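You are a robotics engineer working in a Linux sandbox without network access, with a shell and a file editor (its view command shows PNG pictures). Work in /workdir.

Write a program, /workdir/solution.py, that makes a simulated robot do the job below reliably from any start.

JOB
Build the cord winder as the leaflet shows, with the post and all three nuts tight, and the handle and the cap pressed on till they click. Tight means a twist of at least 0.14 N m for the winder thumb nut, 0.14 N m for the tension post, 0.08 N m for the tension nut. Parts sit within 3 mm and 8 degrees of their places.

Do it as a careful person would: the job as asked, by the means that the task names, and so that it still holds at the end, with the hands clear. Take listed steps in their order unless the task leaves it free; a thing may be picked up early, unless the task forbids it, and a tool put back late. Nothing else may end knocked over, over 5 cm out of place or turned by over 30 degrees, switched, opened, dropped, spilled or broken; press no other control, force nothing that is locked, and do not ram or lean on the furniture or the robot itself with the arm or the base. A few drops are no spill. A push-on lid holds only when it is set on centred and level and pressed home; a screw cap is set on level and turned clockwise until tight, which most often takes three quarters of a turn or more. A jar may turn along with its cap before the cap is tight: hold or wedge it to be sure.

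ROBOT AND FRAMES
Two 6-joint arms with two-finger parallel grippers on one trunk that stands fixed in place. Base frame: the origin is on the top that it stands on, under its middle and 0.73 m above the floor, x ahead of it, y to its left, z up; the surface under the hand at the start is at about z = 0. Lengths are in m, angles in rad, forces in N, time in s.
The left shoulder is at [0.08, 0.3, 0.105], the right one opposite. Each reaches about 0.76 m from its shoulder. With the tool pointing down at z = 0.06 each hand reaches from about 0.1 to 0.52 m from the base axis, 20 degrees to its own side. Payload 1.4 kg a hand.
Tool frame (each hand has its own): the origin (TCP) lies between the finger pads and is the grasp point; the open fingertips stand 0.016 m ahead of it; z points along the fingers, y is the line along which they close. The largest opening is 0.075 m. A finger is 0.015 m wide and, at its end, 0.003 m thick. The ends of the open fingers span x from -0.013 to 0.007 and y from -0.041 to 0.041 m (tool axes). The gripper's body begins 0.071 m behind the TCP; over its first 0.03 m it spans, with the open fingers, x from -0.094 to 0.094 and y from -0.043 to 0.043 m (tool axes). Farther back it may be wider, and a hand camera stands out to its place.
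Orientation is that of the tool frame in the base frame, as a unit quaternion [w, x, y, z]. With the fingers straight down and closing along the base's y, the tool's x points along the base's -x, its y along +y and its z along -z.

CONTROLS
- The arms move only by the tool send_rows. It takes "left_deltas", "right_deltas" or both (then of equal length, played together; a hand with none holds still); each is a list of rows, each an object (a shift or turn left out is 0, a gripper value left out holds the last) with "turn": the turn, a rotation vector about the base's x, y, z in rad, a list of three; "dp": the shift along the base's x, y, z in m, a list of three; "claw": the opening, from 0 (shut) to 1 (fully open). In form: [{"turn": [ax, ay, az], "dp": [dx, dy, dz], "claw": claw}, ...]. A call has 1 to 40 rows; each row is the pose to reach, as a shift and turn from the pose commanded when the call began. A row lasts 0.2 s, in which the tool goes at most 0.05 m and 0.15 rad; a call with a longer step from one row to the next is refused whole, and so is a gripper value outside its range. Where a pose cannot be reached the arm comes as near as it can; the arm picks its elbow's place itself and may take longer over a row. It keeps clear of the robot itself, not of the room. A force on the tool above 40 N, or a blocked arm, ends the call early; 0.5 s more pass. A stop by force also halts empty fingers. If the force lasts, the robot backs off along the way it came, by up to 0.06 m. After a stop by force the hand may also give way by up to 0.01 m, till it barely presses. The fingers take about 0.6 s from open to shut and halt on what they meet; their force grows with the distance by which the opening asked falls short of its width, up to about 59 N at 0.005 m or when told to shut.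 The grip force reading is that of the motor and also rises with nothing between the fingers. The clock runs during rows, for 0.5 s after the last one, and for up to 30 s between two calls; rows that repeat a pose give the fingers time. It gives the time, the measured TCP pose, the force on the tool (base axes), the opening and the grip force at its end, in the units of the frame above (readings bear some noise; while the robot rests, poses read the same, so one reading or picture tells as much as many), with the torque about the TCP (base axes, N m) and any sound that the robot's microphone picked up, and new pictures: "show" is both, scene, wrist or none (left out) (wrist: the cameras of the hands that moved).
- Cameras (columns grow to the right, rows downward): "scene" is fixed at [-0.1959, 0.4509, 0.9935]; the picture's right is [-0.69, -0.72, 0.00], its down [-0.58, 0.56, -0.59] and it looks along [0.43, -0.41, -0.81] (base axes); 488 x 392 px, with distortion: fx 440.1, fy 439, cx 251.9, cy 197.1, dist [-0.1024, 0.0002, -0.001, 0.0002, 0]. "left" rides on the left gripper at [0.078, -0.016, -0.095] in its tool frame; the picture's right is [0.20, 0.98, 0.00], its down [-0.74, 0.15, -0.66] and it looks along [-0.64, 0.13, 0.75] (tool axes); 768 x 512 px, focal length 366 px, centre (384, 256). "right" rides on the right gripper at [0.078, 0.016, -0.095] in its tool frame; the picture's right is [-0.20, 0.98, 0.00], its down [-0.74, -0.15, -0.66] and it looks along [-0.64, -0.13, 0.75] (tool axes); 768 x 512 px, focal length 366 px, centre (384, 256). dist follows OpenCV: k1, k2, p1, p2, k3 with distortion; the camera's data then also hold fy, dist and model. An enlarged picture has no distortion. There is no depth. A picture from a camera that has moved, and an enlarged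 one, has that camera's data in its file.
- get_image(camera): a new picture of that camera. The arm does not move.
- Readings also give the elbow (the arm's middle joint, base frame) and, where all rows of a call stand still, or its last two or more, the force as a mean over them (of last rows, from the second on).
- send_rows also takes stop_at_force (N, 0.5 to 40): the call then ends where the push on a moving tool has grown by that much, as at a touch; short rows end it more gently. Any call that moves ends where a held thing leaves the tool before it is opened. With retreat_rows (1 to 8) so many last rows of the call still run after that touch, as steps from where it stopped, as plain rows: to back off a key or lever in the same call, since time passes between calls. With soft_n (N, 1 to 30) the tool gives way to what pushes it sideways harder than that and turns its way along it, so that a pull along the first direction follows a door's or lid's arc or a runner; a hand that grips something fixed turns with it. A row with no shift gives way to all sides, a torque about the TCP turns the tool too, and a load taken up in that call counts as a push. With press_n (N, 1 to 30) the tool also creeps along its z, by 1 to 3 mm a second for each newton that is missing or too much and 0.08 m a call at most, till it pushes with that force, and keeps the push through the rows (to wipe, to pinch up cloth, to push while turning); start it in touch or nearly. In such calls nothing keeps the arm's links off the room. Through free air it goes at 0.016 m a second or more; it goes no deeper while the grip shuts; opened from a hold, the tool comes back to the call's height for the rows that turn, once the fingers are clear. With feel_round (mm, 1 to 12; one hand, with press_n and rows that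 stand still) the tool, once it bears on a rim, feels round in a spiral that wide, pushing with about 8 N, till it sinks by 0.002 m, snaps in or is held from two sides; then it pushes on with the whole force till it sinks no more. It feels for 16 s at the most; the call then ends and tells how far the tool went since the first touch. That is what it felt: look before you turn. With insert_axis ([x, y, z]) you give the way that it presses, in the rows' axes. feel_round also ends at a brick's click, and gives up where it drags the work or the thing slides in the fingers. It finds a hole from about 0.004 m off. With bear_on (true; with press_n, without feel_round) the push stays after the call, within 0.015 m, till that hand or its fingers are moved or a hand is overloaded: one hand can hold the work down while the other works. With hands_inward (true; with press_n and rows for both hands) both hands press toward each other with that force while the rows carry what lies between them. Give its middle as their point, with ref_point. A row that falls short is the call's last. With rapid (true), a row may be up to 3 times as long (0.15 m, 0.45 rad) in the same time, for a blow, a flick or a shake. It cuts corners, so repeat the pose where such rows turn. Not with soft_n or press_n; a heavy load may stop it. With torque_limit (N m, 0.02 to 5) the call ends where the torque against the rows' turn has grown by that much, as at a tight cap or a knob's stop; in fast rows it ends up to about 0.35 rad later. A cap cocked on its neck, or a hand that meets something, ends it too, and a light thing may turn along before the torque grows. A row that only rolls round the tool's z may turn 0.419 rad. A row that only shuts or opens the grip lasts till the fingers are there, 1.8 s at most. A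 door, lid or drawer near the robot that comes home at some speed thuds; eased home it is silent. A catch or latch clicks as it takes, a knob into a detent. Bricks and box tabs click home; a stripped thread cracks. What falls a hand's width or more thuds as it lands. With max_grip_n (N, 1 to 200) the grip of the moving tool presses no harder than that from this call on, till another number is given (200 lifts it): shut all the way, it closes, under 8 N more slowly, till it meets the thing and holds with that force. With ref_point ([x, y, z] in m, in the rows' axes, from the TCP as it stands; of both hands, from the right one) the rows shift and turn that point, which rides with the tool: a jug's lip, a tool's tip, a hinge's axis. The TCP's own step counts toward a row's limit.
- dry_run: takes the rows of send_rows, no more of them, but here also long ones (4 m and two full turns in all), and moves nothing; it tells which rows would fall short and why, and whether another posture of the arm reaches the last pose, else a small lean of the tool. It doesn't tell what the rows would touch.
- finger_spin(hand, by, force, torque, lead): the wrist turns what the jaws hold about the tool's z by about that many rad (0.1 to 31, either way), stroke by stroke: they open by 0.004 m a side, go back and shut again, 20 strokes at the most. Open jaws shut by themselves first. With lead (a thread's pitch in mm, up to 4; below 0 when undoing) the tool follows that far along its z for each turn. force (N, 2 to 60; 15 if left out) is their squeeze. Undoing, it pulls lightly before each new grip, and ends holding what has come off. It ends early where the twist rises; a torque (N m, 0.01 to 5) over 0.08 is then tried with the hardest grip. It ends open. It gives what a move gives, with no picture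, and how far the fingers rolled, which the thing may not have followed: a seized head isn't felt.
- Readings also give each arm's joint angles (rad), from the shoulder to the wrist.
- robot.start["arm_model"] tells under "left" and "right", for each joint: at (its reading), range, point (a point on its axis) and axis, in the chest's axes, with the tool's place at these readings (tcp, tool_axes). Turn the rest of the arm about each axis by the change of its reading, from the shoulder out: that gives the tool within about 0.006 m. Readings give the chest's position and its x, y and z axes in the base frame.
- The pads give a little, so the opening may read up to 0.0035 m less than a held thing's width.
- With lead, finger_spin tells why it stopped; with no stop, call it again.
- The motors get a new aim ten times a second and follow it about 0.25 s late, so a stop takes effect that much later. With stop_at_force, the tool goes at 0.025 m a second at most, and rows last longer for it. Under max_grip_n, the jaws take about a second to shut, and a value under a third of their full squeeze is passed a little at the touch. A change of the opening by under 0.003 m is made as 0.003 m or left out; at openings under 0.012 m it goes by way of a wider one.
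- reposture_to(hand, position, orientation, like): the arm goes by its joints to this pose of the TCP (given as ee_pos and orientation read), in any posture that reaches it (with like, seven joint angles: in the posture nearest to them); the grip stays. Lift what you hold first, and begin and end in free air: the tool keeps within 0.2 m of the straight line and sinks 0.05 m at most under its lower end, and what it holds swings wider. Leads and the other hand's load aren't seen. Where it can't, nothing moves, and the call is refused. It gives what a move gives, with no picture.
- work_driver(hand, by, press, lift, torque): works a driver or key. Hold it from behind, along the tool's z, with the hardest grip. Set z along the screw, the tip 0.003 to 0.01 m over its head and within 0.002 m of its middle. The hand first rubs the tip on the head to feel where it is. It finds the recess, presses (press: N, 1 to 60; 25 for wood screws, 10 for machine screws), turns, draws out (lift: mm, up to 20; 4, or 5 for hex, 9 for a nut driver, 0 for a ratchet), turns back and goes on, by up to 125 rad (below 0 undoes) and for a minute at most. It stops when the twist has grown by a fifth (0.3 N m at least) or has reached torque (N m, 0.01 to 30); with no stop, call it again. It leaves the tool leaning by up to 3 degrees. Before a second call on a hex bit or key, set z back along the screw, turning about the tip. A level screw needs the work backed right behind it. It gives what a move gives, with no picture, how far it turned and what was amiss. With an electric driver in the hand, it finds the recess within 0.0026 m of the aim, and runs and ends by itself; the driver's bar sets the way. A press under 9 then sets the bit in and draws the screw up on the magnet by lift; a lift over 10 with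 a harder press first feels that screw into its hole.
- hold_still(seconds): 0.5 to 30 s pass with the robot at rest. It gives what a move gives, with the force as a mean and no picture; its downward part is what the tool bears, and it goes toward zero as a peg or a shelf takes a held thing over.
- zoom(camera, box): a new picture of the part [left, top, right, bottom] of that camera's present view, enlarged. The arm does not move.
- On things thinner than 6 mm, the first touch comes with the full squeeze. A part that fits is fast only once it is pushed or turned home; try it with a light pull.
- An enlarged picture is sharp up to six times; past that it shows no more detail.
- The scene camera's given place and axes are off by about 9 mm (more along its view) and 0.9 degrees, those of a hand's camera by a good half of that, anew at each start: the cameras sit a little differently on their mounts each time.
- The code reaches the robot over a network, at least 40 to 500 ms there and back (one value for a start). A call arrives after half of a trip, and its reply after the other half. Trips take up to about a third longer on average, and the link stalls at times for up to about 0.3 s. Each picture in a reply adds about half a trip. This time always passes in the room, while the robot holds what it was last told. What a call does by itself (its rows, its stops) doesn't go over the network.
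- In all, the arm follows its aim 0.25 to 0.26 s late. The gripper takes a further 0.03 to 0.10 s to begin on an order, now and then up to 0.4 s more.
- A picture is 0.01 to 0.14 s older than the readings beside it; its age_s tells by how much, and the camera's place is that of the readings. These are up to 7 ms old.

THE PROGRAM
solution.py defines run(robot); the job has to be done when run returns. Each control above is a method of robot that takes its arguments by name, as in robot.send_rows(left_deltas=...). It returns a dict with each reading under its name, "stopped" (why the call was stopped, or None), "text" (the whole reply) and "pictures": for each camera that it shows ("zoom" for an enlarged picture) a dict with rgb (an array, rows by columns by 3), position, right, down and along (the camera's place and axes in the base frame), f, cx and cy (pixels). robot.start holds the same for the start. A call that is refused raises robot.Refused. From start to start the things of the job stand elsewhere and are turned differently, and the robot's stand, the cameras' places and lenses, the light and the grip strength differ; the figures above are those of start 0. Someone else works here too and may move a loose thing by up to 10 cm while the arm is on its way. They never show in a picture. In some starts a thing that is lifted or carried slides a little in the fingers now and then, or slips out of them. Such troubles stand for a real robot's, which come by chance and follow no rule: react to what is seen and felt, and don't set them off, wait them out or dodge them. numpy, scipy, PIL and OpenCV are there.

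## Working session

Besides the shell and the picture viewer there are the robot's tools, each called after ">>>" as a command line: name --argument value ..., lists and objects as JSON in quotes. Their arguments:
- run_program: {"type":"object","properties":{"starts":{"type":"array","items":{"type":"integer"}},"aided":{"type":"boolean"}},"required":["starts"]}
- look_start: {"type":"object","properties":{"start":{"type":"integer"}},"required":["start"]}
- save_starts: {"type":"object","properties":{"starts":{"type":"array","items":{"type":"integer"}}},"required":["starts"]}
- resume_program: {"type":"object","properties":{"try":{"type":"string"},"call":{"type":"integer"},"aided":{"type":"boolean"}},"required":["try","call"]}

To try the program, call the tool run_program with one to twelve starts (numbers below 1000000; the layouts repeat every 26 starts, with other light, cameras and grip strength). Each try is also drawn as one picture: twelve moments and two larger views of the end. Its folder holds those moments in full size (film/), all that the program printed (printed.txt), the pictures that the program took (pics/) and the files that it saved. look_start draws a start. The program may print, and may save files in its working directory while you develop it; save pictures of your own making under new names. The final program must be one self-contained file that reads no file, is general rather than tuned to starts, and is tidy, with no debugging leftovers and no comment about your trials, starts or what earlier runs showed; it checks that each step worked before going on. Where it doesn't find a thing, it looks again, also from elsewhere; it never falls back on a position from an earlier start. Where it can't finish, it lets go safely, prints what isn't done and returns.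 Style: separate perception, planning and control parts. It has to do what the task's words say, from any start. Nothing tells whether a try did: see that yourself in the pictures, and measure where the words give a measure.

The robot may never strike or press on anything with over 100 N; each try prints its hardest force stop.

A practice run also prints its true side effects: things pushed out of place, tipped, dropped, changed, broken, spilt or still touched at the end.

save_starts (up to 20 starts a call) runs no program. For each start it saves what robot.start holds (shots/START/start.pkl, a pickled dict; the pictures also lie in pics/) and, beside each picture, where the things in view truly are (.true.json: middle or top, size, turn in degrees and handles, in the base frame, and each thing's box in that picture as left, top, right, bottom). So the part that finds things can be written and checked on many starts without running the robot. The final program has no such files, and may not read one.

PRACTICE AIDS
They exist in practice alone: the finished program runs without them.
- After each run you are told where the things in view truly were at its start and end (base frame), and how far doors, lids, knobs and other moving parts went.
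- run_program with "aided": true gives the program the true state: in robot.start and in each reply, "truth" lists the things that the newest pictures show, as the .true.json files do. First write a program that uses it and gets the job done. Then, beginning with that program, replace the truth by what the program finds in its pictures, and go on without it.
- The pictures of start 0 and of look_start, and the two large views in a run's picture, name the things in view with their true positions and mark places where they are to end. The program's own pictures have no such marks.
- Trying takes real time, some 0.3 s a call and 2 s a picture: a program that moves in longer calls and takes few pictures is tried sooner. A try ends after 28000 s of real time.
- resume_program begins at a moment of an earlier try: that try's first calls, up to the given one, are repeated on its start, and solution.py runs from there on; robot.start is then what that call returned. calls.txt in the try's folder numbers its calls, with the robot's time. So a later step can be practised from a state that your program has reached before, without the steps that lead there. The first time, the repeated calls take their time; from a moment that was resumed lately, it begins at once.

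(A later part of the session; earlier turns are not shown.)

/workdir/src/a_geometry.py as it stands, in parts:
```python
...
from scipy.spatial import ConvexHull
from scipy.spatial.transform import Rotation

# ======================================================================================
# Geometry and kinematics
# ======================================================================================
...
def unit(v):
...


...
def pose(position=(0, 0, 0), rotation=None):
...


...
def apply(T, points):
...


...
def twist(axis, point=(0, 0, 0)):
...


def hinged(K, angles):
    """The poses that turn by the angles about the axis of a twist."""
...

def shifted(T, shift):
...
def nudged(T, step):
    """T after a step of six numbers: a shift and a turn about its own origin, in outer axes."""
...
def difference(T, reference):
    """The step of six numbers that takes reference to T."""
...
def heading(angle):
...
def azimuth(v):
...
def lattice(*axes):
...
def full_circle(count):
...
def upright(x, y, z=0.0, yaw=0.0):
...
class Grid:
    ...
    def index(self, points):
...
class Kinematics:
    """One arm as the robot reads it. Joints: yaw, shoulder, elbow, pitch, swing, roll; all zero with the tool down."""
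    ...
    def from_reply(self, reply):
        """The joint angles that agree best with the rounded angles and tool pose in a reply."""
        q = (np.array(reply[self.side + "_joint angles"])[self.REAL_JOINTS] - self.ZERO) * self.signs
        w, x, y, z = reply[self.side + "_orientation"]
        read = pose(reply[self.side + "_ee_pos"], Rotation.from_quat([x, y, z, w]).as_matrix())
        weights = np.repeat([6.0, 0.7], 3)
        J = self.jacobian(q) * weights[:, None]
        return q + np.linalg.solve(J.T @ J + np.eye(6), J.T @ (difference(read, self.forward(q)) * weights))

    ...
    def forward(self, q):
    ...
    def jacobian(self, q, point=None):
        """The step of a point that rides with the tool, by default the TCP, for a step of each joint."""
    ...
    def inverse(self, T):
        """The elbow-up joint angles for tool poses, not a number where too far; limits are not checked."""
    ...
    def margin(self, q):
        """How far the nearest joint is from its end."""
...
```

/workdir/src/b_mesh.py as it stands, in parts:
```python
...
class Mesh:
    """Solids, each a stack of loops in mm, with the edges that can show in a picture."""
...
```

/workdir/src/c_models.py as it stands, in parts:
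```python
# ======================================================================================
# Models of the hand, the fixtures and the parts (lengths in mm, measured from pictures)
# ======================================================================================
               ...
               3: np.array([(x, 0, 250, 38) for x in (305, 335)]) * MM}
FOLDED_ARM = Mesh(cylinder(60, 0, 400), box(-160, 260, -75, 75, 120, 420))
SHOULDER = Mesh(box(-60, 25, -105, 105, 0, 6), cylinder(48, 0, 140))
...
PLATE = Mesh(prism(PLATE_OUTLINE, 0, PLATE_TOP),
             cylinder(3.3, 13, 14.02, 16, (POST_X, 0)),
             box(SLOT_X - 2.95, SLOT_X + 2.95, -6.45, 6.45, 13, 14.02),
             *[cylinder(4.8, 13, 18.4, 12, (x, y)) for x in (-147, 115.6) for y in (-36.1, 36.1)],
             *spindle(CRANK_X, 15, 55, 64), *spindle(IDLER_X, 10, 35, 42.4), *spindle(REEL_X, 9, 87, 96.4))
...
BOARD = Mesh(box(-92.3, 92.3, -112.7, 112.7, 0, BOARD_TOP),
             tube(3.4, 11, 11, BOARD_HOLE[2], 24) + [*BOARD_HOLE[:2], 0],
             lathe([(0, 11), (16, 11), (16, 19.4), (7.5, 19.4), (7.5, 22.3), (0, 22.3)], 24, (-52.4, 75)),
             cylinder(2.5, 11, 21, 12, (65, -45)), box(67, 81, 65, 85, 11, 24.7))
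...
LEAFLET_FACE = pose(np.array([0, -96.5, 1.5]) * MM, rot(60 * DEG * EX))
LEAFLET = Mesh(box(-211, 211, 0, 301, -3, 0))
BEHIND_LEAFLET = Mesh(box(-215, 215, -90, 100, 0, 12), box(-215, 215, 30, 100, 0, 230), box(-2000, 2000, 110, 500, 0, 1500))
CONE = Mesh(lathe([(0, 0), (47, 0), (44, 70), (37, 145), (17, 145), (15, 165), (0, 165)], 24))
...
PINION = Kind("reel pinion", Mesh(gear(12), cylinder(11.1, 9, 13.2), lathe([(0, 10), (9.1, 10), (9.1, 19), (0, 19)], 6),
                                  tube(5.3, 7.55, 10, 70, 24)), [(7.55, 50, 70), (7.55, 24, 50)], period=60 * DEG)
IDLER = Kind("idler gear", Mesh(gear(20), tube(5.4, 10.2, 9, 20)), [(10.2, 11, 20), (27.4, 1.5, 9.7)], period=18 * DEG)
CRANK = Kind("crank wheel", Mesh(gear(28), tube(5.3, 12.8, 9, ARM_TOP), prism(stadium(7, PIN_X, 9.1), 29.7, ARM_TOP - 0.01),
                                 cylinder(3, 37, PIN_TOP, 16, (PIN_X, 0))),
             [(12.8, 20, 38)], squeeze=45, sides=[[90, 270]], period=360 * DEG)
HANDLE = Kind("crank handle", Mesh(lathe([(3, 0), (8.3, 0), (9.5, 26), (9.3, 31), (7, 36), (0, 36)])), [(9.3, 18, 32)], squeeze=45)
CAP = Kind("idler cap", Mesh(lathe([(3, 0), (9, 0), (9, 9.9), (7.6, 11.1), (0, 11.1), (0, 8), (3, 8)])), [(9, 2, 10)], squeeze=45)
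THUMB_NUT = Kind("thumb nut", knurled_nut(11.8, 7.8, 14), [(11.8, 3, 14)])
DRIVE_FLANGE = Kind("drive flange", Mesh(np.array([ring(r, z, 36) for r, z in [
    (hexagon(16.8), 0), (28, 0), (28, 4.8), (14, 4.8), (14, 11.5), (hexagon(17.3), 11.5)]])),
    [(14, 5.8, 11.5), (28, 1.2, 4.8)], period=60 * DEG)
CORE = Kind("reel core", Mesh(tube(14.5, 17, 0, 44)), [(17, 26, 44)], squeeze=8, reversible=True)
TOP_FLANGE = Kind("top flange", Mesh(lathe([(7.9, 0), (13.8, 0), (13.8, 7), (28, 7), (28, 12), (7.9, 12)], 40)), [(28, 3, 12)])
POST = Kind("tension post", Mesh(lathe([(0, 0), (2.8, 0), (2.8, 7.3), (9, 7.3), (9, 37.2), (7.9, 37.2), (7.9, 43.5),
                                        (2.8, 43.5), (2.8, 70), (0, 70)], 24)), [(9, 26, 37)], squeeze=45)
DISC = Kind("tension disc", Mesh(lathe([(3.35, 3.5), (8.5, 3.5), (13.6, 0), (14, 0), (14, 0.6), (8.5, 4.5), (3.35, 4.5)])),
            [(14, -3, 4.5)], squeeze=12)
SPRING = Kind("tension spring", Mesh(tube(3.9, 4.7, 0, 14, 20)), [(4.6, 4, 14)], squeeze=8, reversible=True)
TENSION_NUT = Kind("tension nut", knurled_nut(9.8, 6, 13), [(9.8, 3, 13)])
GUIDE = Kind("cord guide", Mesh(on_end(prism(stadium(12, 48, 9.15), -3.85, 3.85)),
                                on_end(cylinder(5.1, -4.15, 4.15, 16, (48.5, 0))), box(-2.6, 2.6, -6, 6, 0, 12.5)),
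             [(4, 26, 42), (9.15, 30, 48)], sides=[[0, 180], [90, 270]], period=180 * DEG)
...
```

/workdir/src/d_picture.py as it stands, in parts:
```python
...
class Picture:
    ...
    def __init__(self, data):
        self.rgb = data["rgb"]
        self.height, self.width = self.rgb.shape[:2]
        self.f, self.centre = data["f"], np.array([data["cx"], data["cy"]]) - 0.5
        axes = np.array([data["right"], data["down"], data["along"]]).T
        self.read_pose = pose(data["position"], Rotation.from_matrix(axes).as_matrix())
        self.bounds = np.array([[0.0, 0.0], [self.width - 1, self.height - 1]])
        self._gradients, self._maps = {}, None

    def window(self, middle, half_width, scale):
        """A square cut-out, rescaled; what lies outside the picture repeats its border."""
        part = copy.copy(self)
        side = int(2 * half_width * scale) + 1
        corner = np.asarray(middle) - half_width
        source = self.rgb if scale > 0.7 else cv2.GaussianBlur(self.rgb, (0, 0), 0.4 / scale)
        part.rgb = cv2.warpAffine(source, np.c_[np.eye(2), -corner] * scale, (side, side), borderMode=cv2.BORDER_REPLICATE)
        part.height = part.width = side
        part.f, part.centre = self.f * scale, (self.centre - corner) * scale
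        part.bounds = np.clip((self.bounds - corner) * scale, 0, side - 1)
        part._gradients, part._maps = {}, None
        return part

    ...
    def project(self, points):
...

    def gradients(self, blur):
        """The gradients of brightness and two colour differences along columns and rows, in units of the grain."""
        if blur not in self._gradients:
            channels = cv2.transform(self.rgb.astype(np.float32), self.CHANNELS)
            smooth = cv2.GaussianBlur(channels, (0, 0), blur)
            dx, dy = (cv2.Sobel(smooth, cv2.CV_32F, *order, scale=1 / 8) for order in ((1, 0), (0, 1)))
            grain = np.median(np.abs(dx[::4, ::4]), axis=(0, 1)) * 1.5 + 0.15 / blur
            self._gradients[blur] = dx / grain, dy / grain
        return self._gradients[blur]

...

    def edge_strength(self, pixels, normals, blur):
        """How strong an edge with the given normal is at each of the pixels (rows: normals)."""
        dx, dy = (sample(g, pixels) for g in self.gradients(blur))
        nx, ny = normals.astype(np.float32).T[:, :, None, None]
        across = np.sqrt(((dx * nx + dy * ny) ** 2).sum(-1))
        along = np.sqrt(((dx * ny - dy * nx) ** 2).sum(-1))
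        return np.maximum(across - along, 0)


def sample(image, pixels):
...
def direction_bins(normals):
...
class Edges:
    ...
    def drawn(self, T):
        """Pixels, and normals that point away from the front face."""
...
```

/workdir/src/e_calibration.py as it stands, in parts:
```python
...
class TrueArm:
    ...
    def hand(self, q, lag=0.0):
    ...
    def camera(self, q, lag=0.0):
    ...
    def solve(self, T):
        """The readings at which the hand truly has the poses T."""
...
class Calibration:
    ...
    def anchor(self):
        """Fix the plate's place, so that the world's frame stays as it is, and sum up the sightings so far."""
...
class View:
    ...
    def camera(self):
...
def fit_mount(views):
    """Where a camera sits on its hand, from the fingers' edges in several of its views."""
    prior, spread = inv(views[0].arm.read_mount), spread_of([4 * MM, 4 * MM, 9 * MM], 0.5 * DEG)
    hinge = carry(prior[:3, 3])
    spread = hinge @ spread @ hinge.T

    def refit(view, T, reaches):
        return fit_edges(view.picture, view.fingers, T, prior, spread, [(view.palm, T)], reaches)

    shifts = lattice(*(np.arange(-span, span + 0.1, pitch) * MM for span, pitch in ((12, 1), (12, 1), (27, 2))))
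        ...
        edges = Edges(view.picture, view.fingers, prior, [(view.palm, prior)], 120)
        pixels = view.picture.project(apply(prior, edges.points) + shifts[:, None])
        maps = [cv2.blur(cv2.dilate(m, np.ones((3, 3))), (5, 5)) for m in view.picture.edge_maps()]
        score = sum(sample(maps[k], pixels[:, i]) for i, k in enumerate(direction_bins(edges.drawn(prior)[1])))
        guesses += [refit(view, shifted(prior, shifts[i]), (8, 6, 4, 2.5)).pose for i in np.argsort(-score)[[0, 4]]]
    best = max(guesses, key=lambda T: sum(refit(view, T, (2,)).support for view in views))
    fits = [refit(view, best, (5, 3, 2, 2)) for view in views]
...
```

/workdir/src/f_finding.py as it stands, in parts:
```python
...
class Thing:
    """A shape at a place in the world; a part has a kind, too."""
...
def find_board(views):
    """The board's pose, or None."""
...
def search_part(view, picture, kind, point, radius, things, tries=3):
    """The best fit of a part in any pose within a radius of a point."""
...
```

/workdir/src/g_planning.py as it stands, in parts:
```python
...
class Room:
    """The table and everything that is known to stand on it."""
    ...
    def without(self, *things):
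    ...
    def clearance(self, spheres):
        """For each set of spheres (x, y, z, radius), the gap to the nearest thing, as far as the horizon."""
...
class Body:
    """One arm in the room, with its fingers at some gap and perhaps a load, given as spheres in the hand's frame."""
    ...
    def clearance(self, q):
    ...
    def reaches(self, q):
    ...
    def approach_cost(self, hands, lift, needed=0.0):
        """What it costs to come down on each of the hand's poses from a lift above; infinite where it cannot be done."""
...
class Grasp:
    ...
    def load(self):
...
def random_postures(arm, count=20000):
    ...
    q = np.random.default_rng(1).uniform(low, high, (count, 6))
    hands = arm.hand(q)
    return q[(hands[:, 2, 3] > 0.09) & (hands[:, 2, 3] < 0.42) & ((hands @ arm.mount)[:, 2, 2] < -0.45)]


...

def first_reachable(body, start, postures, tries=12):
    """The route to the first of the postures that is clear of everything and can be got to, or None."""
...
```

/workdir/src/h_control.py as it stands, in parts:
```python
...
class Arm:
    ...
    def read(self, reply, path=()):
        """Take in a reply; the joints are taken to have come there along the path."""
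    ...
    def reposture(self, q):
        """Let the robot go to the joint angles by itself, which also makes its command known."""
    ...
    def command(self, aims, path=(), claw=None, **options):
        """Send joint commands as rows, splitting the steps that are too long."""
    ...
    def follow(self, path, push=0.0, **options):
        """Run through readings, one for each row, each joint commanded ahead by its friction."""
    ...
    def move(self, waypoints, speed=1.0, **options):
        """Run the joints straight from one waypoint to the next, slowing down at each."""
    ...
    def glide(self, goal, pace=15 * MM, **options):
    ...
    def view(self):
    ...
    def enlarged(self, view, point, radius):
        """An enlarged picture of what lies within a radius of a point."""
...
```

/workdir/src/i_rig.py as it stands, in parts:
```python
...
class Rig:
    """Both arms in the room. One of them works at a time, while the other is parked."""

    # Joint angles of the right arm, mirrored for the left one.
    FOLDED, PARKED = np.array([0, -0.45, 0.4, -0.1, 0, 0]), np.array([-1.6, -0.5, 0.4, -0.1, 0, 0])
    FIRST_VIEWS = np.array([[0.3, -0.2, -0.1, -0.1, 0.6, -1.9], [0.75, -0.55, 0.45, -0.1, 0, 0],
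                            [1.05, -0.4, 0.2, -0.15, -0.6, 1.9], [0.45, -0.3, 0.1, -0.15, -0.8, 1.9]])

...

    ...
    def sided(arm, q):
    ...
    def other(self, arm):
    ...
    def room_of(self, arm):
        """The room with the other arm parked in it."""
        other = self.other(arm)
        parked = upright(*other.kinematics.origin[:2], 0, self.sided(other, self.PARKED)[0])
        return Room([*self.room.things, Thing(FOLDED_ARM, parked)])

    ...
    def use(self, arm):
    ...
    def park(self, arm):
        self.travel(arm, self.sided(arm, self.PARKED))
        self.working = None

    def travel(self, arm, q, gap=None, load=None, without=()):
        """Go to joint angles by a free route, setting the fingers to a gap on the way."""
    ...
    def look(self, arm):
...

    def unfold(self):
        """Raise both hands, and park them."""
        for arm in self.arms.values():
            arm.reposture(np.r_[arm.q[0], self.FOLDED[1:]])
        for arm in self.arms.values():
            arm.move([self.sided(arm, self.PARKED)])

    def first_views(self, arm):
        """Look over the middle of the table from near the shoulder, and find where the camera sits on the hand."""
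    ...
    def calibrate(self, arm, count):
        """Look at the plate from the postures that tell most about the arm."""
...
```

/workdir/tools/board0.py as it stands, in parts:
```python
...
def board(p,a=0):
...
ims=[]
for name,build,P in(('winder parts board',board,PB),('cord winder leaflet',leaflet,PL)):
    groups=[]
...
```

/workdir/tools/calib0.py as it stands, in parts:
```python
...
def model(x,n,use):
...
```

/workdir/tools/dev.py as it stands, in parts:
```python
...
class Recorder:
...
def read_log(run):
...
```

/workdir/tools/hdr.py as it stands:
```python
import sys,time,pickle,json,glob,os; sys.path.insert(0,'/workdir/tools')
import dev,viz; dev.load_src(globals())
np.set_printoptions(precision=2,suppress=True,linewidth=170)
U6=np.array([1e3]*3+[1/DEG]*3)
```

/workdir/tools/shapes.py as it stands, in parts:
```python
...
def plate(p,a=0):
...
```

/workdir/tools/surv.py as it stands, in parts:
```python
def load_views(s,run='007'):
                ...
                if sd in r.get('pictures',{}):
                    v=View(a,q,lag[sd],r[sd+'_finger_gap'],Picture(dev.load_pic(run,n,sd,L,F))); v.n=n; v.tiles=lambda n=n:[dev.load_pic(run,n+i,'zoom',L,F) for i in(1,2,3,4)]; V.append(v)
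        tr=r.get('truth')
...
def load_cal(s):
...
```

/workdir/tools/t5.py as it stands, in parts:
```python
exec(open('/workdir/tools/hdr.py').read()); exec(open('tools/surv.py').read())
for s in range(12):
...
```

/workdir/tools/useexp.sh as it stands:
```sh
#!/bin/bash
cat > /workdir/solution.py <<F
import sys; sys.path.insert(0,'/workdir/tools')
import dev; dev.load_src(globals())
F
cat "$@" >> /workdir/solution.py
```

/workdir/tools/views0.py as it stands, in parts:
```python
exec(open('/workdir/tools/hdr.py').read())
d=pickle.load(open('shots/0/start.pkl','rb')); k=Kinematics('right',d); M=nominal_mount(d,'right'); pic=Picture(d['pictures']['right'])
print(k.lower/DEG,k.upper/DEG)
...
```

```bash
cd /workdir && python3 - <<'E'
s=open('src/c_models.py').read()
s=s.replace("box(-2000, 2000, 110, 500, 0, 1500)","box(-2000, 2000, 150, 500, 0, 1500)")
s=s.replace("box(-160, 260, -75, 75, 120, 420)","box(-160, 245, -70, 70, 140, 520)")
open('src/c_models.py','w').write(s)
s=open('src/i_rig.py').read()
s=s.replace("FOLDED, PARKED = np.array([0, -0.45, 0.4, -0.1, 0, 0]), np.array([-1.6, -0.5, 0.4, -0.1, 0, 0])","PARKED = np.array([0, -0.45, 0.4, -0.1, 0, 0])")
s=s.replace('''        other = self.other(arm)
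        parked = upright(*other.kinematics.origin[:2], 0, self.sided(other, self.PARKED)[0])
        return Room([*self.room.things, Thing(FOLDED_ARM, parked)])''','''        return Room([*self.room.things, Thing(FOLDED_ARM, upright(*self.other(arm).kinematics.origin[:2]))])''')
s=s.replace("self.travel(arm, self.sided(arm, self.PARKED))","self.travel(arm, self.PARKED)")
s=s.replace('''        """Raise both hands, and park them."""
        for arm in self.arms.values():
            arm.reposture(np.r_[arm.q[0], self.FOLDED[1:]])
        for arm in self.arms.values():
            arm.move([self.sided(arm, self.PARKED)])
''','''        for arm in self.arms.values():
            arm.reposture(self.PARKED)
''').replace("def unfold","def fold")
s=s.replace("[0.45, -0.3, 0.1, -0.15, -0.8, 1.9]","[0.55, -0.35, 0.1, -0.15, -0.8, 1.9]")
s+='''
    def look_at(self, arm, point, radius, avoid=()):
        """Bring the camera near a point, looking from none of the directions to avoid. Gives the view, or None."""
        self.use(arm)
        body = self.body(arm)
        route = first_reachable(body, arm.q, viewing_postures(body, arm.q, point, radius, avoid))
        if route is None:
            return None
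        arm.move(route)
        return self.look(arm)
'''
open('src/i_rig.py','w').write(s)
s=open('src/g_planning.py').read()
s=s.replace('''def first_reachable(''','''def viewing_postures(body, start, point, radius, avoid=()):
    """Joint angles that give a near, slanting and unhindered view of a point, the best first."""
    arm = body.arm
    lean, side, roll, ahead, depth = lattice([-0.25, 0, 0.25, 0.5, 0.8], [-0.3, 0, 0.3], np.linspace(-1.9, 1.9, 9),
                                             [0, 0.04], [0.1, 0.14, 0.2]).T
    hands = upright(*point, azimuth(point - arm.kinematics.origin)) @ hinged(twist(EY), -lean) @ hinged(twist(EX), side)
    hands = hands @ hinged(twist(EZ), roll) @ pose(rotation=Kinematics.TOOL[:3, :3])
    hands[:, :3, 3] -= hands[:, :3, 0] * ahead[:, None] + hands[:, :3, 2] * depth[:, None]
    q = arm.solve(hands)
    able = body.reaches(q) & (hands[:, 2, 3] > 0.095)
    q, sights = q[able], (hands[able] @ arm.mount)[:, :3, 3] - point
    distances, directions = np.linalg.norm(sights, axis=1), unit(sights)
    costs = (np.arccos(directions[:, 2]) / (36 * DEG) - 1) ** 2 * 3 + 8 * distances + np.linalg.norm((q - start) * Body.LEVERS, axis=1)
    for direction in avoid:
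        costs += 4 * np.maximum(directions @ direction - 0.5, 0)
    lines = point + directions[:, None] * np.linspace(radius + 12 * MM, 0.17, 12)[:, None]
    gaps = body.room.clearance(np.concatenate([lines, np.zeros((len(q), 12, 1))], -1)) if len(q) else np.zeros(0)
    return q[np.argsort(costs + 3 * np.maximum(1 - gaps / min(radius, 15 * MM), 0))]


def first_reachable(''')
open('src/g_planning.py','w').write(s)
E
cat > exp/common.py <<'E'
import time, pickle, traceback
KN={'crank wheel':CRANK,'idler gear':IDLER,'reel pinion':PINION,'drive flange':DRIVE_FLANGE,'reel core':CORE,'top flange':TOP_FLANGE,'tension disc':DISC,'tension spring':SPRING,'cord guide':GUIDE,'winder thumb nut':THUMB_NUT,'idler cap':CAP,'crank handle':HANDLE,'tension post':POST,'tension nut':TENSION_NUT}
def startup(robot):
    import os
    s=int(os.getcwd().split('start')[-1])%26
    rig=Rig(robot); rig.fold(); cal=rig.calibration; views=[]
    for arm in rig.arms.values():
        new=rig.first_views(arm); views+=new
        todo=new
        for rnd in range(2): todo=[v for v in todo if not sight_plate(cal,v)]
        if arm.side=='right':
            stand=find_leaflet(views); rig.room.things+=[Thing(LEAFLET,stand@LEAFLET_FACE),Thing(BEHIND_LEAFLET,stand)]
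            rig.room.things.append(Thing(Mesh(box(215,700,-35,150,0,170)),stand))
            low=Thing(Mesh(box(-400,900,-900,900,0,70)),np.eye(4)); plate=Thing(PLATE,cal.plate); rig.room.things+=[low,plate]
        views+=rig.calibrate(arm,6)
    cal.anchor(); plate.pose=cal.plate; rig.room.things.remove(low)
    stand=find_leaflet(views[:10]); rig.board=Thing(BOARD,find_board(views)); rig.room.things.append(rig.board)
    truth=pickle.load(open('/workdir/v/truth.pkl','rb'))[s]
    tb=[upright(*th['centre'][:2],0,th['yaw']*DEG) for th in truth if 'board' in th['name']][0]; G=rig.board.pose@inv(tb)
    parts=[]
    for th in truth:
        k=KN.get(th['name'])
        if k:
            T=pose(rotation=rot(EX*th['tilt']*DEG)); T=shifted(T,apply(G,th['centre'])-apply(T,k.mesh.centre)); parts.append(Thing(k.mesh,T,k)); parts[-1].truth=th
    rig.room.things+=parts; rig.plate=plate
    return rig,parts,views
def nearest_arm(rig,p): return min(rig.arms.values(),key=lambda a:np.linalg.norm(a.kinematics.origin[:2]-p[:2]))
E
cat > exp/e5.py <<'E'
def run(robot):
    robot=dev.Recorder(robot); t0=time.process_time()
    rig,parts,views=startup(robot); cal=rig.calibration
    robot.note('cal',state=cal.state,cov=cal.covariance,mounts={s:a.mount for s,a in cal.arms.items()},board=rig.board.pose,cpu=time.process_time()-t0)
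    for side in('left','right'):
        arm=rig.arms[side]
        for p in sorted([p for p in parts if nearest_arm(rig,p.middle) is arm],key=lambda p:azimuth(p.middle-arm.kinematics.origin)):
            avoid=[]
            for i in range(2):
                try: v=rig.look_at(arm,p.middle,p.mesh.size,avoid)
                except Trouble as e: robot.note('trouble',e=str(e)); continue
                if v is None: robot.note('noview',name=p.kind.name); break
                avoid.append(unit(v.camera[:3,3]-p.middle))
                pic=arm.enlarged(v,p.middle,p.mesh.size+.016)
                f=search_part(v,pic,p.kind,p.middle,.016,rig.room.without(p).things)
                robot.note('part',name=p.kind.name,id=parts.index(p),truth=p.truth,side=side,q=v.q,lag=v.lag,gap=v.gap,camera=v.camera,fit=f.pose,support=f.support)
                if f.support>.4: p.pose=v.camera@f.pose
        # free spots
        body=rig.body(arm); rng=np.random.default_rng(0); done=0
        for trial in range(300):
            r=(.25,.42)[done]; az=rng.uniform(-1.2,1.2); P=arm.kinematics.origin*[1,1,0]+r*heading(az)
            if P[0]<.1 or abs(P[1])>.45: continue
            H=pose(P+[0,0,.016+.012],rot(EZ*(az+rng.uniform(-1,1)))@Kinematics.TOOL[:3,:3])
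            if Body(arm.model,rig.room_of(arm),.02).approach_cost(H[None],.04,.009)[0]>1: continue
            try:
                rig.travel(arm,arm.model.solve(shifted(H,.04*EZ)),.004); arm.glide(H)
                for k in range(6):
                    goal=arm.model.solve(shifted(H,rng.uniform(-1,1,3)*[.002,.002,0]))
                    for j in range(3): arm.follow([goal]) if j==0 else arm.command([arm.aim+(goal-arm.q)]); robot.note('nudge',side=side,goal=goal,q=arm.q,aim=arm.aim,j=j)
                for d in(8,11,13,15,18,22,27,33,22,12,0):
                    goal=arm.model.solve(shifted(H,-d*MM*EZ)); arm.command([goal+arm.way*0]*2); robot.note('press',side=side,d=d,goal=goal,q=arm.q,aim=arm.aim,hand=arm.hand,spot=done)
                arm.glide(shifted(H,.04*EZ))
            except Trouble as e: robot.note('trouble',e=str(e)); arm.glide(shifted(H,.04*EZ))
            done+=1
            if done==2: break
    rig.park(rig.working); robot.note('end',cpu=time.process_time()-t0)
E
tools/useexp.sh exp/common.py exp/e5.py
cat > tools/fake.py <<'E'
# offline check of the code path with a kinematic stand-in for the robot
exec(open('/workdir/tools/hdr.py').read()); exec(open('tools/surv.py').read())
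cal,V,truth=load_cal(0); st=pickle.load(open('shots/0/start.pkl','rb'))
class Fake:
    Refused=ValueError
    def __init__(s): s.start=st; s.k={sd:Kinematics(sd,st) for sd in('left','right')}; s.T={sd:k.forward(k.from_reply(st)) for sd,k in s.k.items()}; s.rows=0; s.calls=0
    def rep(s):
        r=dict(stopped=None,text=''); s.calls+=1
        for sd,k in s.k.items():
            q=k.inverse(s.T[sd]); assert k.margin(q)>0,q; a=np.zeros(7); a[k.REAL_JOINTS]=q*k.signs+k.ZERO; x,y,z,w=Rotation.from_matrix(s.T[sd][:3,:3]).as_quat()
            r.update({sd+'_joint angles':a,sd+'_orientation':[w,x,y,z],sd+'_ee_pos':s.T[sd][:3,3],sd+'_finger_gap':.02})
        return r
    def reposture_to(s,hand,position,orientation): w,x,y,z=orientation; s.T[hand]=pose(position,Rotation.from_quat([x,y,z,w]).as_matrix()); return s.rep()
    def send_rows(s,**kw):
        for sd in s.k:
            rows=kw.get(sd+'_deltas')
            if rows:
                assert len(rows)<=40; T0=s.T[sd]; s.rows+=len(rows)
                for r in rows:
                    T=nudged(T0,np.r_[r['dp'],r['turn']]); d=difference(T,s.T[sd]); assert np.linalg.norm(d[:3])<.05 and np.linalg.norm(d[3:])<.15,d; s.T[sd]=T
        return s.rep()
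    def get_image(s,camera): return dict(pictures={camera:st['pictures'][camera]})
    def zoom(s,camera,box): return dict(pictures={'zoom':st['pictures'][camera]})
    def note(s,tag,**kw):
        if tag in('trouble','noview','end'): print(tag,kw)
exec(open('exp/common.py').read()); exec(open(sys.argv[1]).read())
F=Fake(); dev.Recorder=lambda r:r; os.getcwd=lambda:'start0'
fit_mount=lambda v:(v[0].arm.mount,.7)
def sight_plate(c,v):
    if c.plate is None: c.plate=cal.plate; c.state[:3]=cal.state[:3]
    return True
th={t['name']:t for t in truth}; up=lambda t:upright(*t['centre'][:2],0,t['yaw']*DEG)
find_leaflet=lambda v:up(th['cord winder leaflet']); find_board=lambda v:up(th['winder parts board'])
import cProfile,pstats; pr=cProfile.Profile(); pr.enable(); run(F); pr.disable(); print(F.calls,F.rows); pstats.Stats(pr).sort_stats('cumtime').print_stats(12)
E
python3 tools/fake.py exp/e5.py 2>&1 | tail -30 | cut -c1-150
```

```text
end {'cpu': 8.960685422}
194 1143
         5690813 function calls (5617210 primitive calls) in 9.087 seconds

   Ordered by: cumulative time
   List reduced from 422 to 12 due to restriction <12>

   ncalls  tottime  percall  cumtime  percall filename:lineno(function)
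        1    0.006    0.006    9.088    9.088 <string>:1(run)
       32    0.001    0.000    6.551    0.205 /workdir/src/f_finding.py:225(search_part)
88243/24728    0.034    0.000    3.906    0.000 {built-in method builtins.sorted}
     1728    0.010    0.000    3.408    0.002 /workdir/src/f_finding.py:231(<genexpr>)
     1696    0.697    0.000    3.306    0.002 /workdir/src/d_picture.py:182(slide_search)
659147/655171    0.103    0.000    3.155    0.000 {built-in method builtins.max}
     2378    0.085    0.000    3.121    0.001 /workdir/src/d_picture.py:107(__init__)
      124    0.001    0.000    3.054    0.025 /workdir/src/f_finding.py:233(<genexpr>)
       92    0.003    0.000    3.044    0.033 /workdir/src/f_finding.py:211(fit_part)
      172    0.004    0.000    2.729    0.016 /workdir/src/f_finding.py:153(fit_closely)
      344    0.138    0.000    2.528    0.007 /workdir/src/d_picture.py:160(fit_edges)
     7893    0.061    0.000    2.399    0.000 /workdir/src/b_mesh.py:151(hides)
```

>>> run_program --starts '[0,1,2,3,4,5,6,7,8,9,10,11]'

```text
start 0: the program ran to its end; ended at 534 s after 276 calls; force stops 0; side effects: none; picture: runs/008_start0/film.png
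truly, at the start (base frame, m): crank wheel middle [0.36, 0.375, 0.031], turned 93.0 degrees; idler gear middle [0.113, 0.041, 0.01], turned -129.0 degrees; reel pinion middle [0.378, -0.035, 0.035], turned 163.0 degrees; drive flange middle [0.37, -0.268, 0.006], turned -70.0 degrees; tension disc middle [0.254, -0.345, 0.02], turned -90.0 degrees; tension disc middle [0.254, -0.41, 0.023], turned -90.0 degrees; cord guide middle [0.37, -0.472, 0.041], turned -90.0 degrees; idler cap middle [0.297, 0.078, 0.006], turned -105.0 degrees; crank handle middle [0.137, 0.191, 0.009], turned -176.0 degrees; winder thumb nut middle [0.432, -0.392, 0.007], turned 179.0 degrees; tension post middle [0.192, -0.563, 0.009], turned -130.0 degrees; tension nut middle [0.19, -0.183, 0.007], turned 134.0 degrees; winder parts board middle [0.295, -0.398, 0.013], turned -90.0 degrees; cord winder leaflet middle [0.541, -0.149, 0.133], turned -86.0 degrees; cord cone middle [0.6, -0.43, 0.083], turned -90.0 degrees; cord cone middle [0.59, -0.545, 0.083], turned -90.0 degrees
truly, at the end (base frame, m): crank wheel middle [0.36, 0.375, 0.031], turned 93.0 degrees; idler gear middle [0.113, 0.041, 0.01], turned -129.0 degrees; reel pinion middle [0.378, -0.035, 0.035], turned 163.0 degrees; drive flange middle [0.37, -0.268, 0.006], turned -70.0 degrees; reel core middle [0.147, -0.445, 0.022], turned 95.0 degrees; top flange middle [0.295, -0.6, 0.006], turned 131.0 degrees; tension disc middle [0.254, -0.345, 0.02], turned -90.0 degrees; tension disc middle [0.254, -0.41, 0.023], turned -90.0 degrees; tension spring middle [0.181, -0.513, 0.007], turned 142.0 degrees; cord guide middle [0.37, -0.472, 0.041], turned -90.0 degrees; winder thumb nut middle [0.236, -0.456, 0.019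], turned -66.0 degrees; idler cap middle [0.297, 0.078, 0.006], turned -105.0 degrees; crank handle middle [0.137, 0.191, 0.009], turned -176.0 degrees; winder thumb nut middle [0.432, -0.392, 0.007], turned 179.0 degrees; tension post middle [0.192, -0.563, 0.009], turned -130.0 degrees; tension nut middle [0.19, -0.183, 0.007], turned 134.0 degrees

start 1: the simulator could not run this start; take another

start 2: the simulator could not run this start; take another

start 3: the simulator could not run this start; take another

start 4: the simulator could not run this start; take another

start 5: the simulator could not run this start; take another

start 6: the simulator could not run this start; take another

start 7: the simulator could not run this start; take another

start 8: the simulator could not run this start; take another

start 9: the simulator could not run this start; take another

start 10: the simulator could not run this start; take another

start 11: the program ran to its end; ended at 474 s after 275 calls; force stops 0; side effects: none; picture: runs/008_start11/film.png
truly, at the start (base frame, m): crank wheel middle [0.262, 0.19, 0.031], turned 157.0 degrees; idler gear middle [0.15, -0.209, 0.01], turned 5.0 degrees; reel pinion middle [-0.038, 0.148, 0.035], turned 157.0 degrees; drive flange middle [0.441, -0.022, 0.006], turned 122.0 degrees; reel core middle [0.36, -0.351, 0.022], turned 36.0 degrees; top flange middle [0.693, -0.372, 0.006], turned -133.0 degrees; tension disc middle [0.494, -0.276, 0.02], turned -45.0 degrees; tension disc middle [0.54, -0.322, 0.023], turned -45.0 degrees; tension spring middle [0.427, -0.26, 0.007], turned 117.0 degrees; cord guide middle [0.666, -0.284, 0.041], turned -45.0 degrees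; winder thumb nut middle [0.475, -0.192, 0.007], turned 31.0 degrees; idler cap middle [0.132, 0.086, 0.006], turned 106.0 degrees; crank handle middle [0.204, -0.119, 0.009], turned 58.0 degrees; winder thumb nut middle [0.31, -0.177, 0.007], turned -85.0 degrees; tension post middle [0.512, -0.141, 0.009], turned -175.0 degrees; tension nut middle [0.365, -0.416, 0.007], turned -90.0 degrees
truly, at the end (base frame, m): crank wheel middle [0.262, 0.19, 0.031], turned 157.0 degrees; idler gear middle [0.15, -0.209, 0.01], turned 5.0 degrees; reel pinion middle [-0.038, 0.148, 0.035], turned 157.0 degrees; drive flange middle [0.441, -0.022, 0.006], turned 122.0 degrees; reel core middle [0.36, -0.351, 0.022], turned 36.0 degrees; top flange middle [0.693, -0.372, 0.006], turned -133.0 degrees; tension disc middle [0.494, -0.276, 0.02], turned -45.0 degrees; tension disc middle [0.54, -0.322, 0.023], turned -45.0 degrees; tension spring middle [0.427, -0.26, 0.007], turned 117.0 degrees; cord guide middle [0.666, -0.284, 0.041], turned -45.0 degrees; winder thumb nut middle [0.475, -0.192, 0.007], turned 31.0 degrees; idler cap middle [0.132, 0.086, 0.006], turned 106.0 degrees; crank handle middle [0.204, -0.119, 0.009], turned 58.0 degrees; winder thumb nut middle [0.31, -0.177, 0.007], turned -85.0 degrees; tension post middle [0.512, -0.141, 0.009], turned -175.0 degrees; tension nut middle [0.365, -0.416, 0.007], turned -90.0 degrees
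```

```bash
cd /workdir; ls -la runs/008_start1 runs/008_start5 runs/008_start0; ls runs/008_start1/pics | wc -l; cat runs/008_start1/printed.txt | tail -5; free -m; nproc; cat /sys/fs/cgroup/memory.max /sys/fs/cgroup/memory.peak /sys/fs/cgroup/memory.events 2>/dev/null; df -h /workdir | tail -1; python3 - <<'E'
import sys; sys.path.insert(0,'tools'); import dev,os
for s in range(12):
    try:
        L=dev.read_log(f'runs/008_start{s}'); print(s,L[-1][0],L[-1][1],round(L[-1][4]),[kw.get('cpu') for n,nm,kw,r,t in L if nm in('note:cal','note:end')])
    except Exception as e: print(s,e)
E
```

```text
runs/008_start0:
total 1820
drwxr-xr-x  4 agent agent    4096 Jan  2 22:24 .
drwxr-xr-x 31 agent agent    4096 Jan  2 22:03 ..
-rw-r--r--  1 agent agent    5772 Jan  1  1970 calls.txt
drwxr-xr-x  2 agent agent    4096 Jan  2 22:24 film
-rw-r--r--  1 agent agent 1195527 Jan  1  1970 film.png
-rw-r--r--  1 agent agent  627306 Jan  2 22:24 log.pkl
drwxr-xr-x  2 agent agent    4096 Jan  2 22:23 pics
-rw-r--r--  1 agent agent       0 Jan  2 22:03 printed.txt
-rw-r--r--  1 agent agent    4457 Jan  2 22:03 solution.py

runs/008_start1:
total 88
drwxr-xr-x  4 agent agent  4096 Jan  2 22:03 .
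drwxr-xr-x 31 agent agent  4096 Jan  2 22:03 ..
drwxr-xr-x  2 agent agent  4096 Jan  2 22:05 .link
-rw-r--r--  1 agent agent 58388 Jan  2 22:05 log.pkl
drwxr-xr-x  2 agent agent  4096 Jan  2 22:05 pics
-rw-r--r--  1 agent agent     0 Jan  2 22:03 printed.txt
-rw-r--r--  1 agent agent  4457 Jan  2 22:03 solution.py

runs/008_start5:
total 72
drwxr-xr-x  4 agent agent  4096 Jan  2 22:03 .
drwxr-xr-x 31 agent agent  4096 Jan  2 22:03 ..
drwxr-xr-x  2 agent agent  4096 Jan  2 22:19 .link
-rw-r--r--  1 agent agent 45151 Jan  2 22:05 log.pkl
drwxr-xr-x  2 agent agent  4096 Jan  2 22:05 pics
-rw-r--r--  1 agent agent     0 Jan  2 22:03 printed.txt
-rw-r--r--  1 agent agent  4457 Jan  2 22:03 solution.py
26
               total        used        free      shared  buff/cache   available
Mem:            3984         348        3590          13         265        3636
Swap:              0           0           0
2
/dev/vda        252G  2.2G   80G   3% /
0 276 note:end 1292 [75.24483431099999, 84.066927444]
1 26 get_image 127 []
2 24 get_image 309 []
3 26 get_image 139 []
4 30 get_image 90 []
5 20 get_image 124 []
6 33 get_image 58 []
7 20 get_image 118 []
8 25 get_image 233 []
9 26 get_image 80 []
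10 31 get_image 62 []
11 275 note:end 1267 [81.812297308, 91.877734706]
```

```bash
cd /workdir && rm -rf runs/008_start{1,2,3,4,5,6,7,8,9,10} && python3 - <<'E'
s=open('src/d_picture.py').read()
s=s.replace("        self._gradients, self._maps = {}, None\n","").replace("        part._gradients, part._maps = {}, None\n","")
a=s.index("    def gradients(self, blur):"); b=s.index("    def edge_strength")
s=s[:a]+'''    @functools.lru_cache(2)
    def gradients(self, blur):
        """The gradients of brightness and two colour differences along columns and rows, in units of the grain."""
        smooth = cv2.GaussianBlur(cv2.transform(self.rgb.astype(np.float32), self.CHANNELS), (0, 0), blur)
        dx, dy = (cv2.Sobel(smooth, cv2.CV_32F, *order, scale=1 / 8) for order in ((1, 0), (0, 1)))
        grain = np.median(np.abs(dx[::4, ::4]), axis=(0, 1)) * 1.5 + 0.15 / blur
        return dx / grain, dy / grain

    @functools.lru_cache(1)
    def edge_maps(self):
        """For eight directions of the normal, how surely each pixel lies on such an edge."""
        dx, dy = self.gradients(1.0)
        xx, xy, yy = (np.einsum("ijk,ijk->ij", a, b) for a, b in ((dx, dx), (dx, dy), (dy, dy)))
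        sure = 1 / (xx + yy + 25) / (xx + yy + 1e-6)
        return [sure * np.maximum((xx - yy) * np.float32(np.cos(a)) + 2 * xy * np.float32(np.sin(a)), 0) ** 2 for a in full_circle(8)]

'''+s[b:]
open('src/d_picture.py','w').write(s)
E
cat > tools/t6.py <<'E'
import resource
mem=lambda t:print(t,resource.getrusage(0).ru_maxrss//1024,'MB',round(time.process_time(),1),round(time.time()-t0,1))
import time; t0=time.time()
exec(open('/workdir/tools/hdr.py').read()); exec(open('tools/surv.py').read()); mem('load')
cal,V,truth=load_views(0); mem('views')
rig=Rig(type('R',(),dict(start=pickle.load(open('shots/0/start.pkl','rb'))))); mem('rig')
cal.arms['right'].mount=fit_mount(V[3:7])[0]; mem('mount')
[sight_plate(cal,v) for v in V[3:9]]; mem('plate')
find_leaflet(V[3:7]); mem('leaflet')
find_board(V); mem('board')
E
python3 tools/t6.py; OPENBLAS_NUM_THREADS=1 python3 tools/t6.py | tail -1; python3 - <<'E'
import sys; sys.path.insert(0,'tools'); import dev,numpy as np
L=[l for l in dev.read_log('runs/008_start0') if not l[1].startswith('note')]
from collections import defaultdict
D=defaultdict(list)
for a,b in zip(L[60:],L[61:]): D[b[1]].append(b[4]-a[4])
for k,v in D.items(): print(k,len(v),np.median(v),np.sum(v))
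print([round(l[4]) for l in L[::10]])
try:
    import threadpoolctl; print(threadpoolctl.threadpool_info())
except Exception as e: print(e)
E
```

```text
load 87 MB 0.6 0.6
views 112 MB 0.9 0.9
rig 159 MB 1.0 1.0
mount 304 MB 2.1 2.1
plate 304 MB 6.0 5.2
leaflet 304 MB 6.8 5.9
board 304 MB 7.9 7.0
board 304 MB 6.3 6.5
zoom 29 0.9968860149383545 28.816249132156372
send_rows 159 0.902838945388794 194.54349446296692
get_image 28 0.9071124792098999 26.178329706192017
[0, 14, 44, 982, 1003, 1028, 1042, 1057, 1070, 1079, 1088, 1099, 1107, 1115, 1126, 1140, 1156, 1168, 1183, 1197, 1213, 1228, 1238, 1246, 1256, 1266, 1274, 1284]
No module named 'threadpoolctl'
```

```bash
cd /workdir && python3 - <<'E'
s=open('src/e_calibration.py').read()
a=s.index("        pixels = view.picture.project(apply(prior, edges.points) + shifts"); b=s.index("        guesses += [")
s=s[:a]+'''        maps = [cv2.blur(cv2.dilate(m, np.ones((3, 3))), (5, 5)) for m in view.picture.edge_maps()]
        score = sum(sample(maps[k], view.picture.project(point + shifts))
                    for point, k in zip(apply(prior, edges.points), direction_bins(edges.drawn(prior)[1])))
'''+s[b:]
open('src/e_calibration.py','w').write(s)
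s=open('src/g_planning.py').read()
s=s.replace("    hands = arm.hand(q)\n    return q[","    hands = np.concatenate([arm.hand(batch) for batch in np.array_split(q, 20)])\n    return q[")
open('src/g_planning.py','w').write(s)
s=open('src/a_geometry.py').read()
s=s.replace("import Rotation\n","import Rotation\n\ncv2.setNumThreads(1)\n")
open('src/a_geometry.py','w').write(s)
E
python3 tools/t6.py | tr '\n' ';'; cat > tools/an5.py <<'E'
exec(open('/workdir/tools/hdr.py').read())
np.set_printoptions(precision=1)
for run in sys.argv[1:]:
    L=dev.read_log(run); st=L[0][3]; K={s:Kinematics(s,st) for s in('left','right')}; R={n:r for n,nm,kw,r,t in L if not nm.startswith('note')}
    print(run,[kw for n,nm,kw,r,t in L if nm in('note:trouble','note:noview')])
    N=[kw for n,nm,kw,r,t in L if nm=='note:nudge']
    for j in range(3):
        E=np.array([k['q']-k['goal'] for k in N if k['j']==j])*1e3; P=np.array([difference(K[k['side']].forward(k['q']),K[k['side']].forward(k['goal']))[:3] for k in N if k['j']==j])*1e3
        print(j,'rms mrad',np.sqrt((E**2).mean(0)),'mm',np.sqrt((P**2).mean(0)).round(2))
    for k in N[:12]: print(k['j'],(k['q']-k['goal'])*1e3,(k['aim']-k['q'])*1e3)
    for n,nm,kw,r,t in L:
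        if nm=='note:press' and kw['side']=='right':
            r=R[n]; s=kw['side']; k=K[s]; tip=apply(kw['hand'],FINGER_TIP)[:,2].min()*1e3
            print(kw['spot'],kw['d'],'tip z %.1f'%tip,'cmd-read',difference(k.forward(kw['aim']),k.forward(kw['q']))[:3]*1e3,(kw['aim']-kw['q'])*1e3,'F',r[s+'_mean force'],'tau',k.jacobian(kw['q']).T@np.r_[r[s+'_mean force'],r[s+'_moment']])
E
python3 tools/an5.py runs/008_start0
```

```text
load 87 MB 0.6 0.4;views 112 MB 0.8 0.7;rig 120 MB 0.9 0.7;mount 187 MB 1.7 1.6;plate 189 MB 5.5 4.5;leaflet 189 MB 6.2 5.2;board 189 MB 7.3 6.2;runs/008_start0 []
0 rms mrad [2.5 3.6 5.  4.2 3.1 2.7] mm [1.2 1.  1.8]
1 rms mrad [2.  3.2 5.3 3.8 2.5 2.7] mm [0.9 0.8 1.2]
2 rms mrad [1.7 3.3 5.1 2.8 2.2 2.5] mm [1.  1.  0.8]
0 [-1.1  1.8  2.6 -2.2  4.1 -0.6] [ -4.9 -10.8   6.4  -5.3   3.4   8.1]
1 [-1.6  0.1  3.3 -1.9  2.8 -0.7] [ -3.3 -10.9   3.1  -3.4   0.5   8.8]
2 [-0.2 -1.8  3.2 -2.   0.9  1.6] [-3.1 -9.1 -0.  -1.4 -0.4  7.2]
0 [ 4.1  1.9 -0.3  5.1 -4.5 -2.7] [ 1.9  7.1 -8.7  2.4 -3.  -4.8]
1 [ 2.5  4.  -1.9  4.4 -4.6 -2.2] [-0.6  3.2 -6.8 -2.   1.5 -2.6]
2 [ 1.9  4.  -2.   2.2 -2.9 -0.6] [-2.5 -0.8 -4.8 -4.2  4.4 -2. ]
0 [ 4.4  3.1  2.  -4.4 -1.  -2.4] [  1.6 -12.1   7.   -3.1   8.5  -5.1]
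1 [ 3.4 -1.3  7.1 -7.8 -0.7 -2. ] [ -1.7 -10.8  -0.    4.6   9.1  -3.1]
2 [-0.9 -0.8  6.3  1.2  3.6 -2.6] [ -0.9 -10.   -6.4   3.4   5.5  -0.5]
0 [ 2.6  2.9  2.3 -8.5 -3.2  2.2] [  3.4 -11.9   6.7   1.   -4.3   5.3]
1 [ 2.1  3.5  2.3 -4.3 -3.1  1.7] [  1.3 -15.4   4.4   5.4  -1.2   3.6]
2 [ 2.6  1.7  2.5 -2.5 -3.1  2.2] [ -1.3 -17.1   1.8   7.9   1.9   1.3]Traceback (most recent call last):
  File "/workdir/tools/an5.py", line 14, in <module>
    print(kw['spot'],kw['d'],'tip z %.1f'%tip,'cmd-read',difference(k.forward(kw['aim']),k.forward(kw['q']))[:3]*1e3,(kw['aim']-kw['q'])*1e3,'F',r[s+'_mean force'],'tau',k.jacobian(kw['q']).T@np.r_[r[s+'_mean force'],r[s+'_moment']])
                                                                                                                                                 ~^^^^^^^^^^^^^^^^^
KeyError: 'right_mean force'
```

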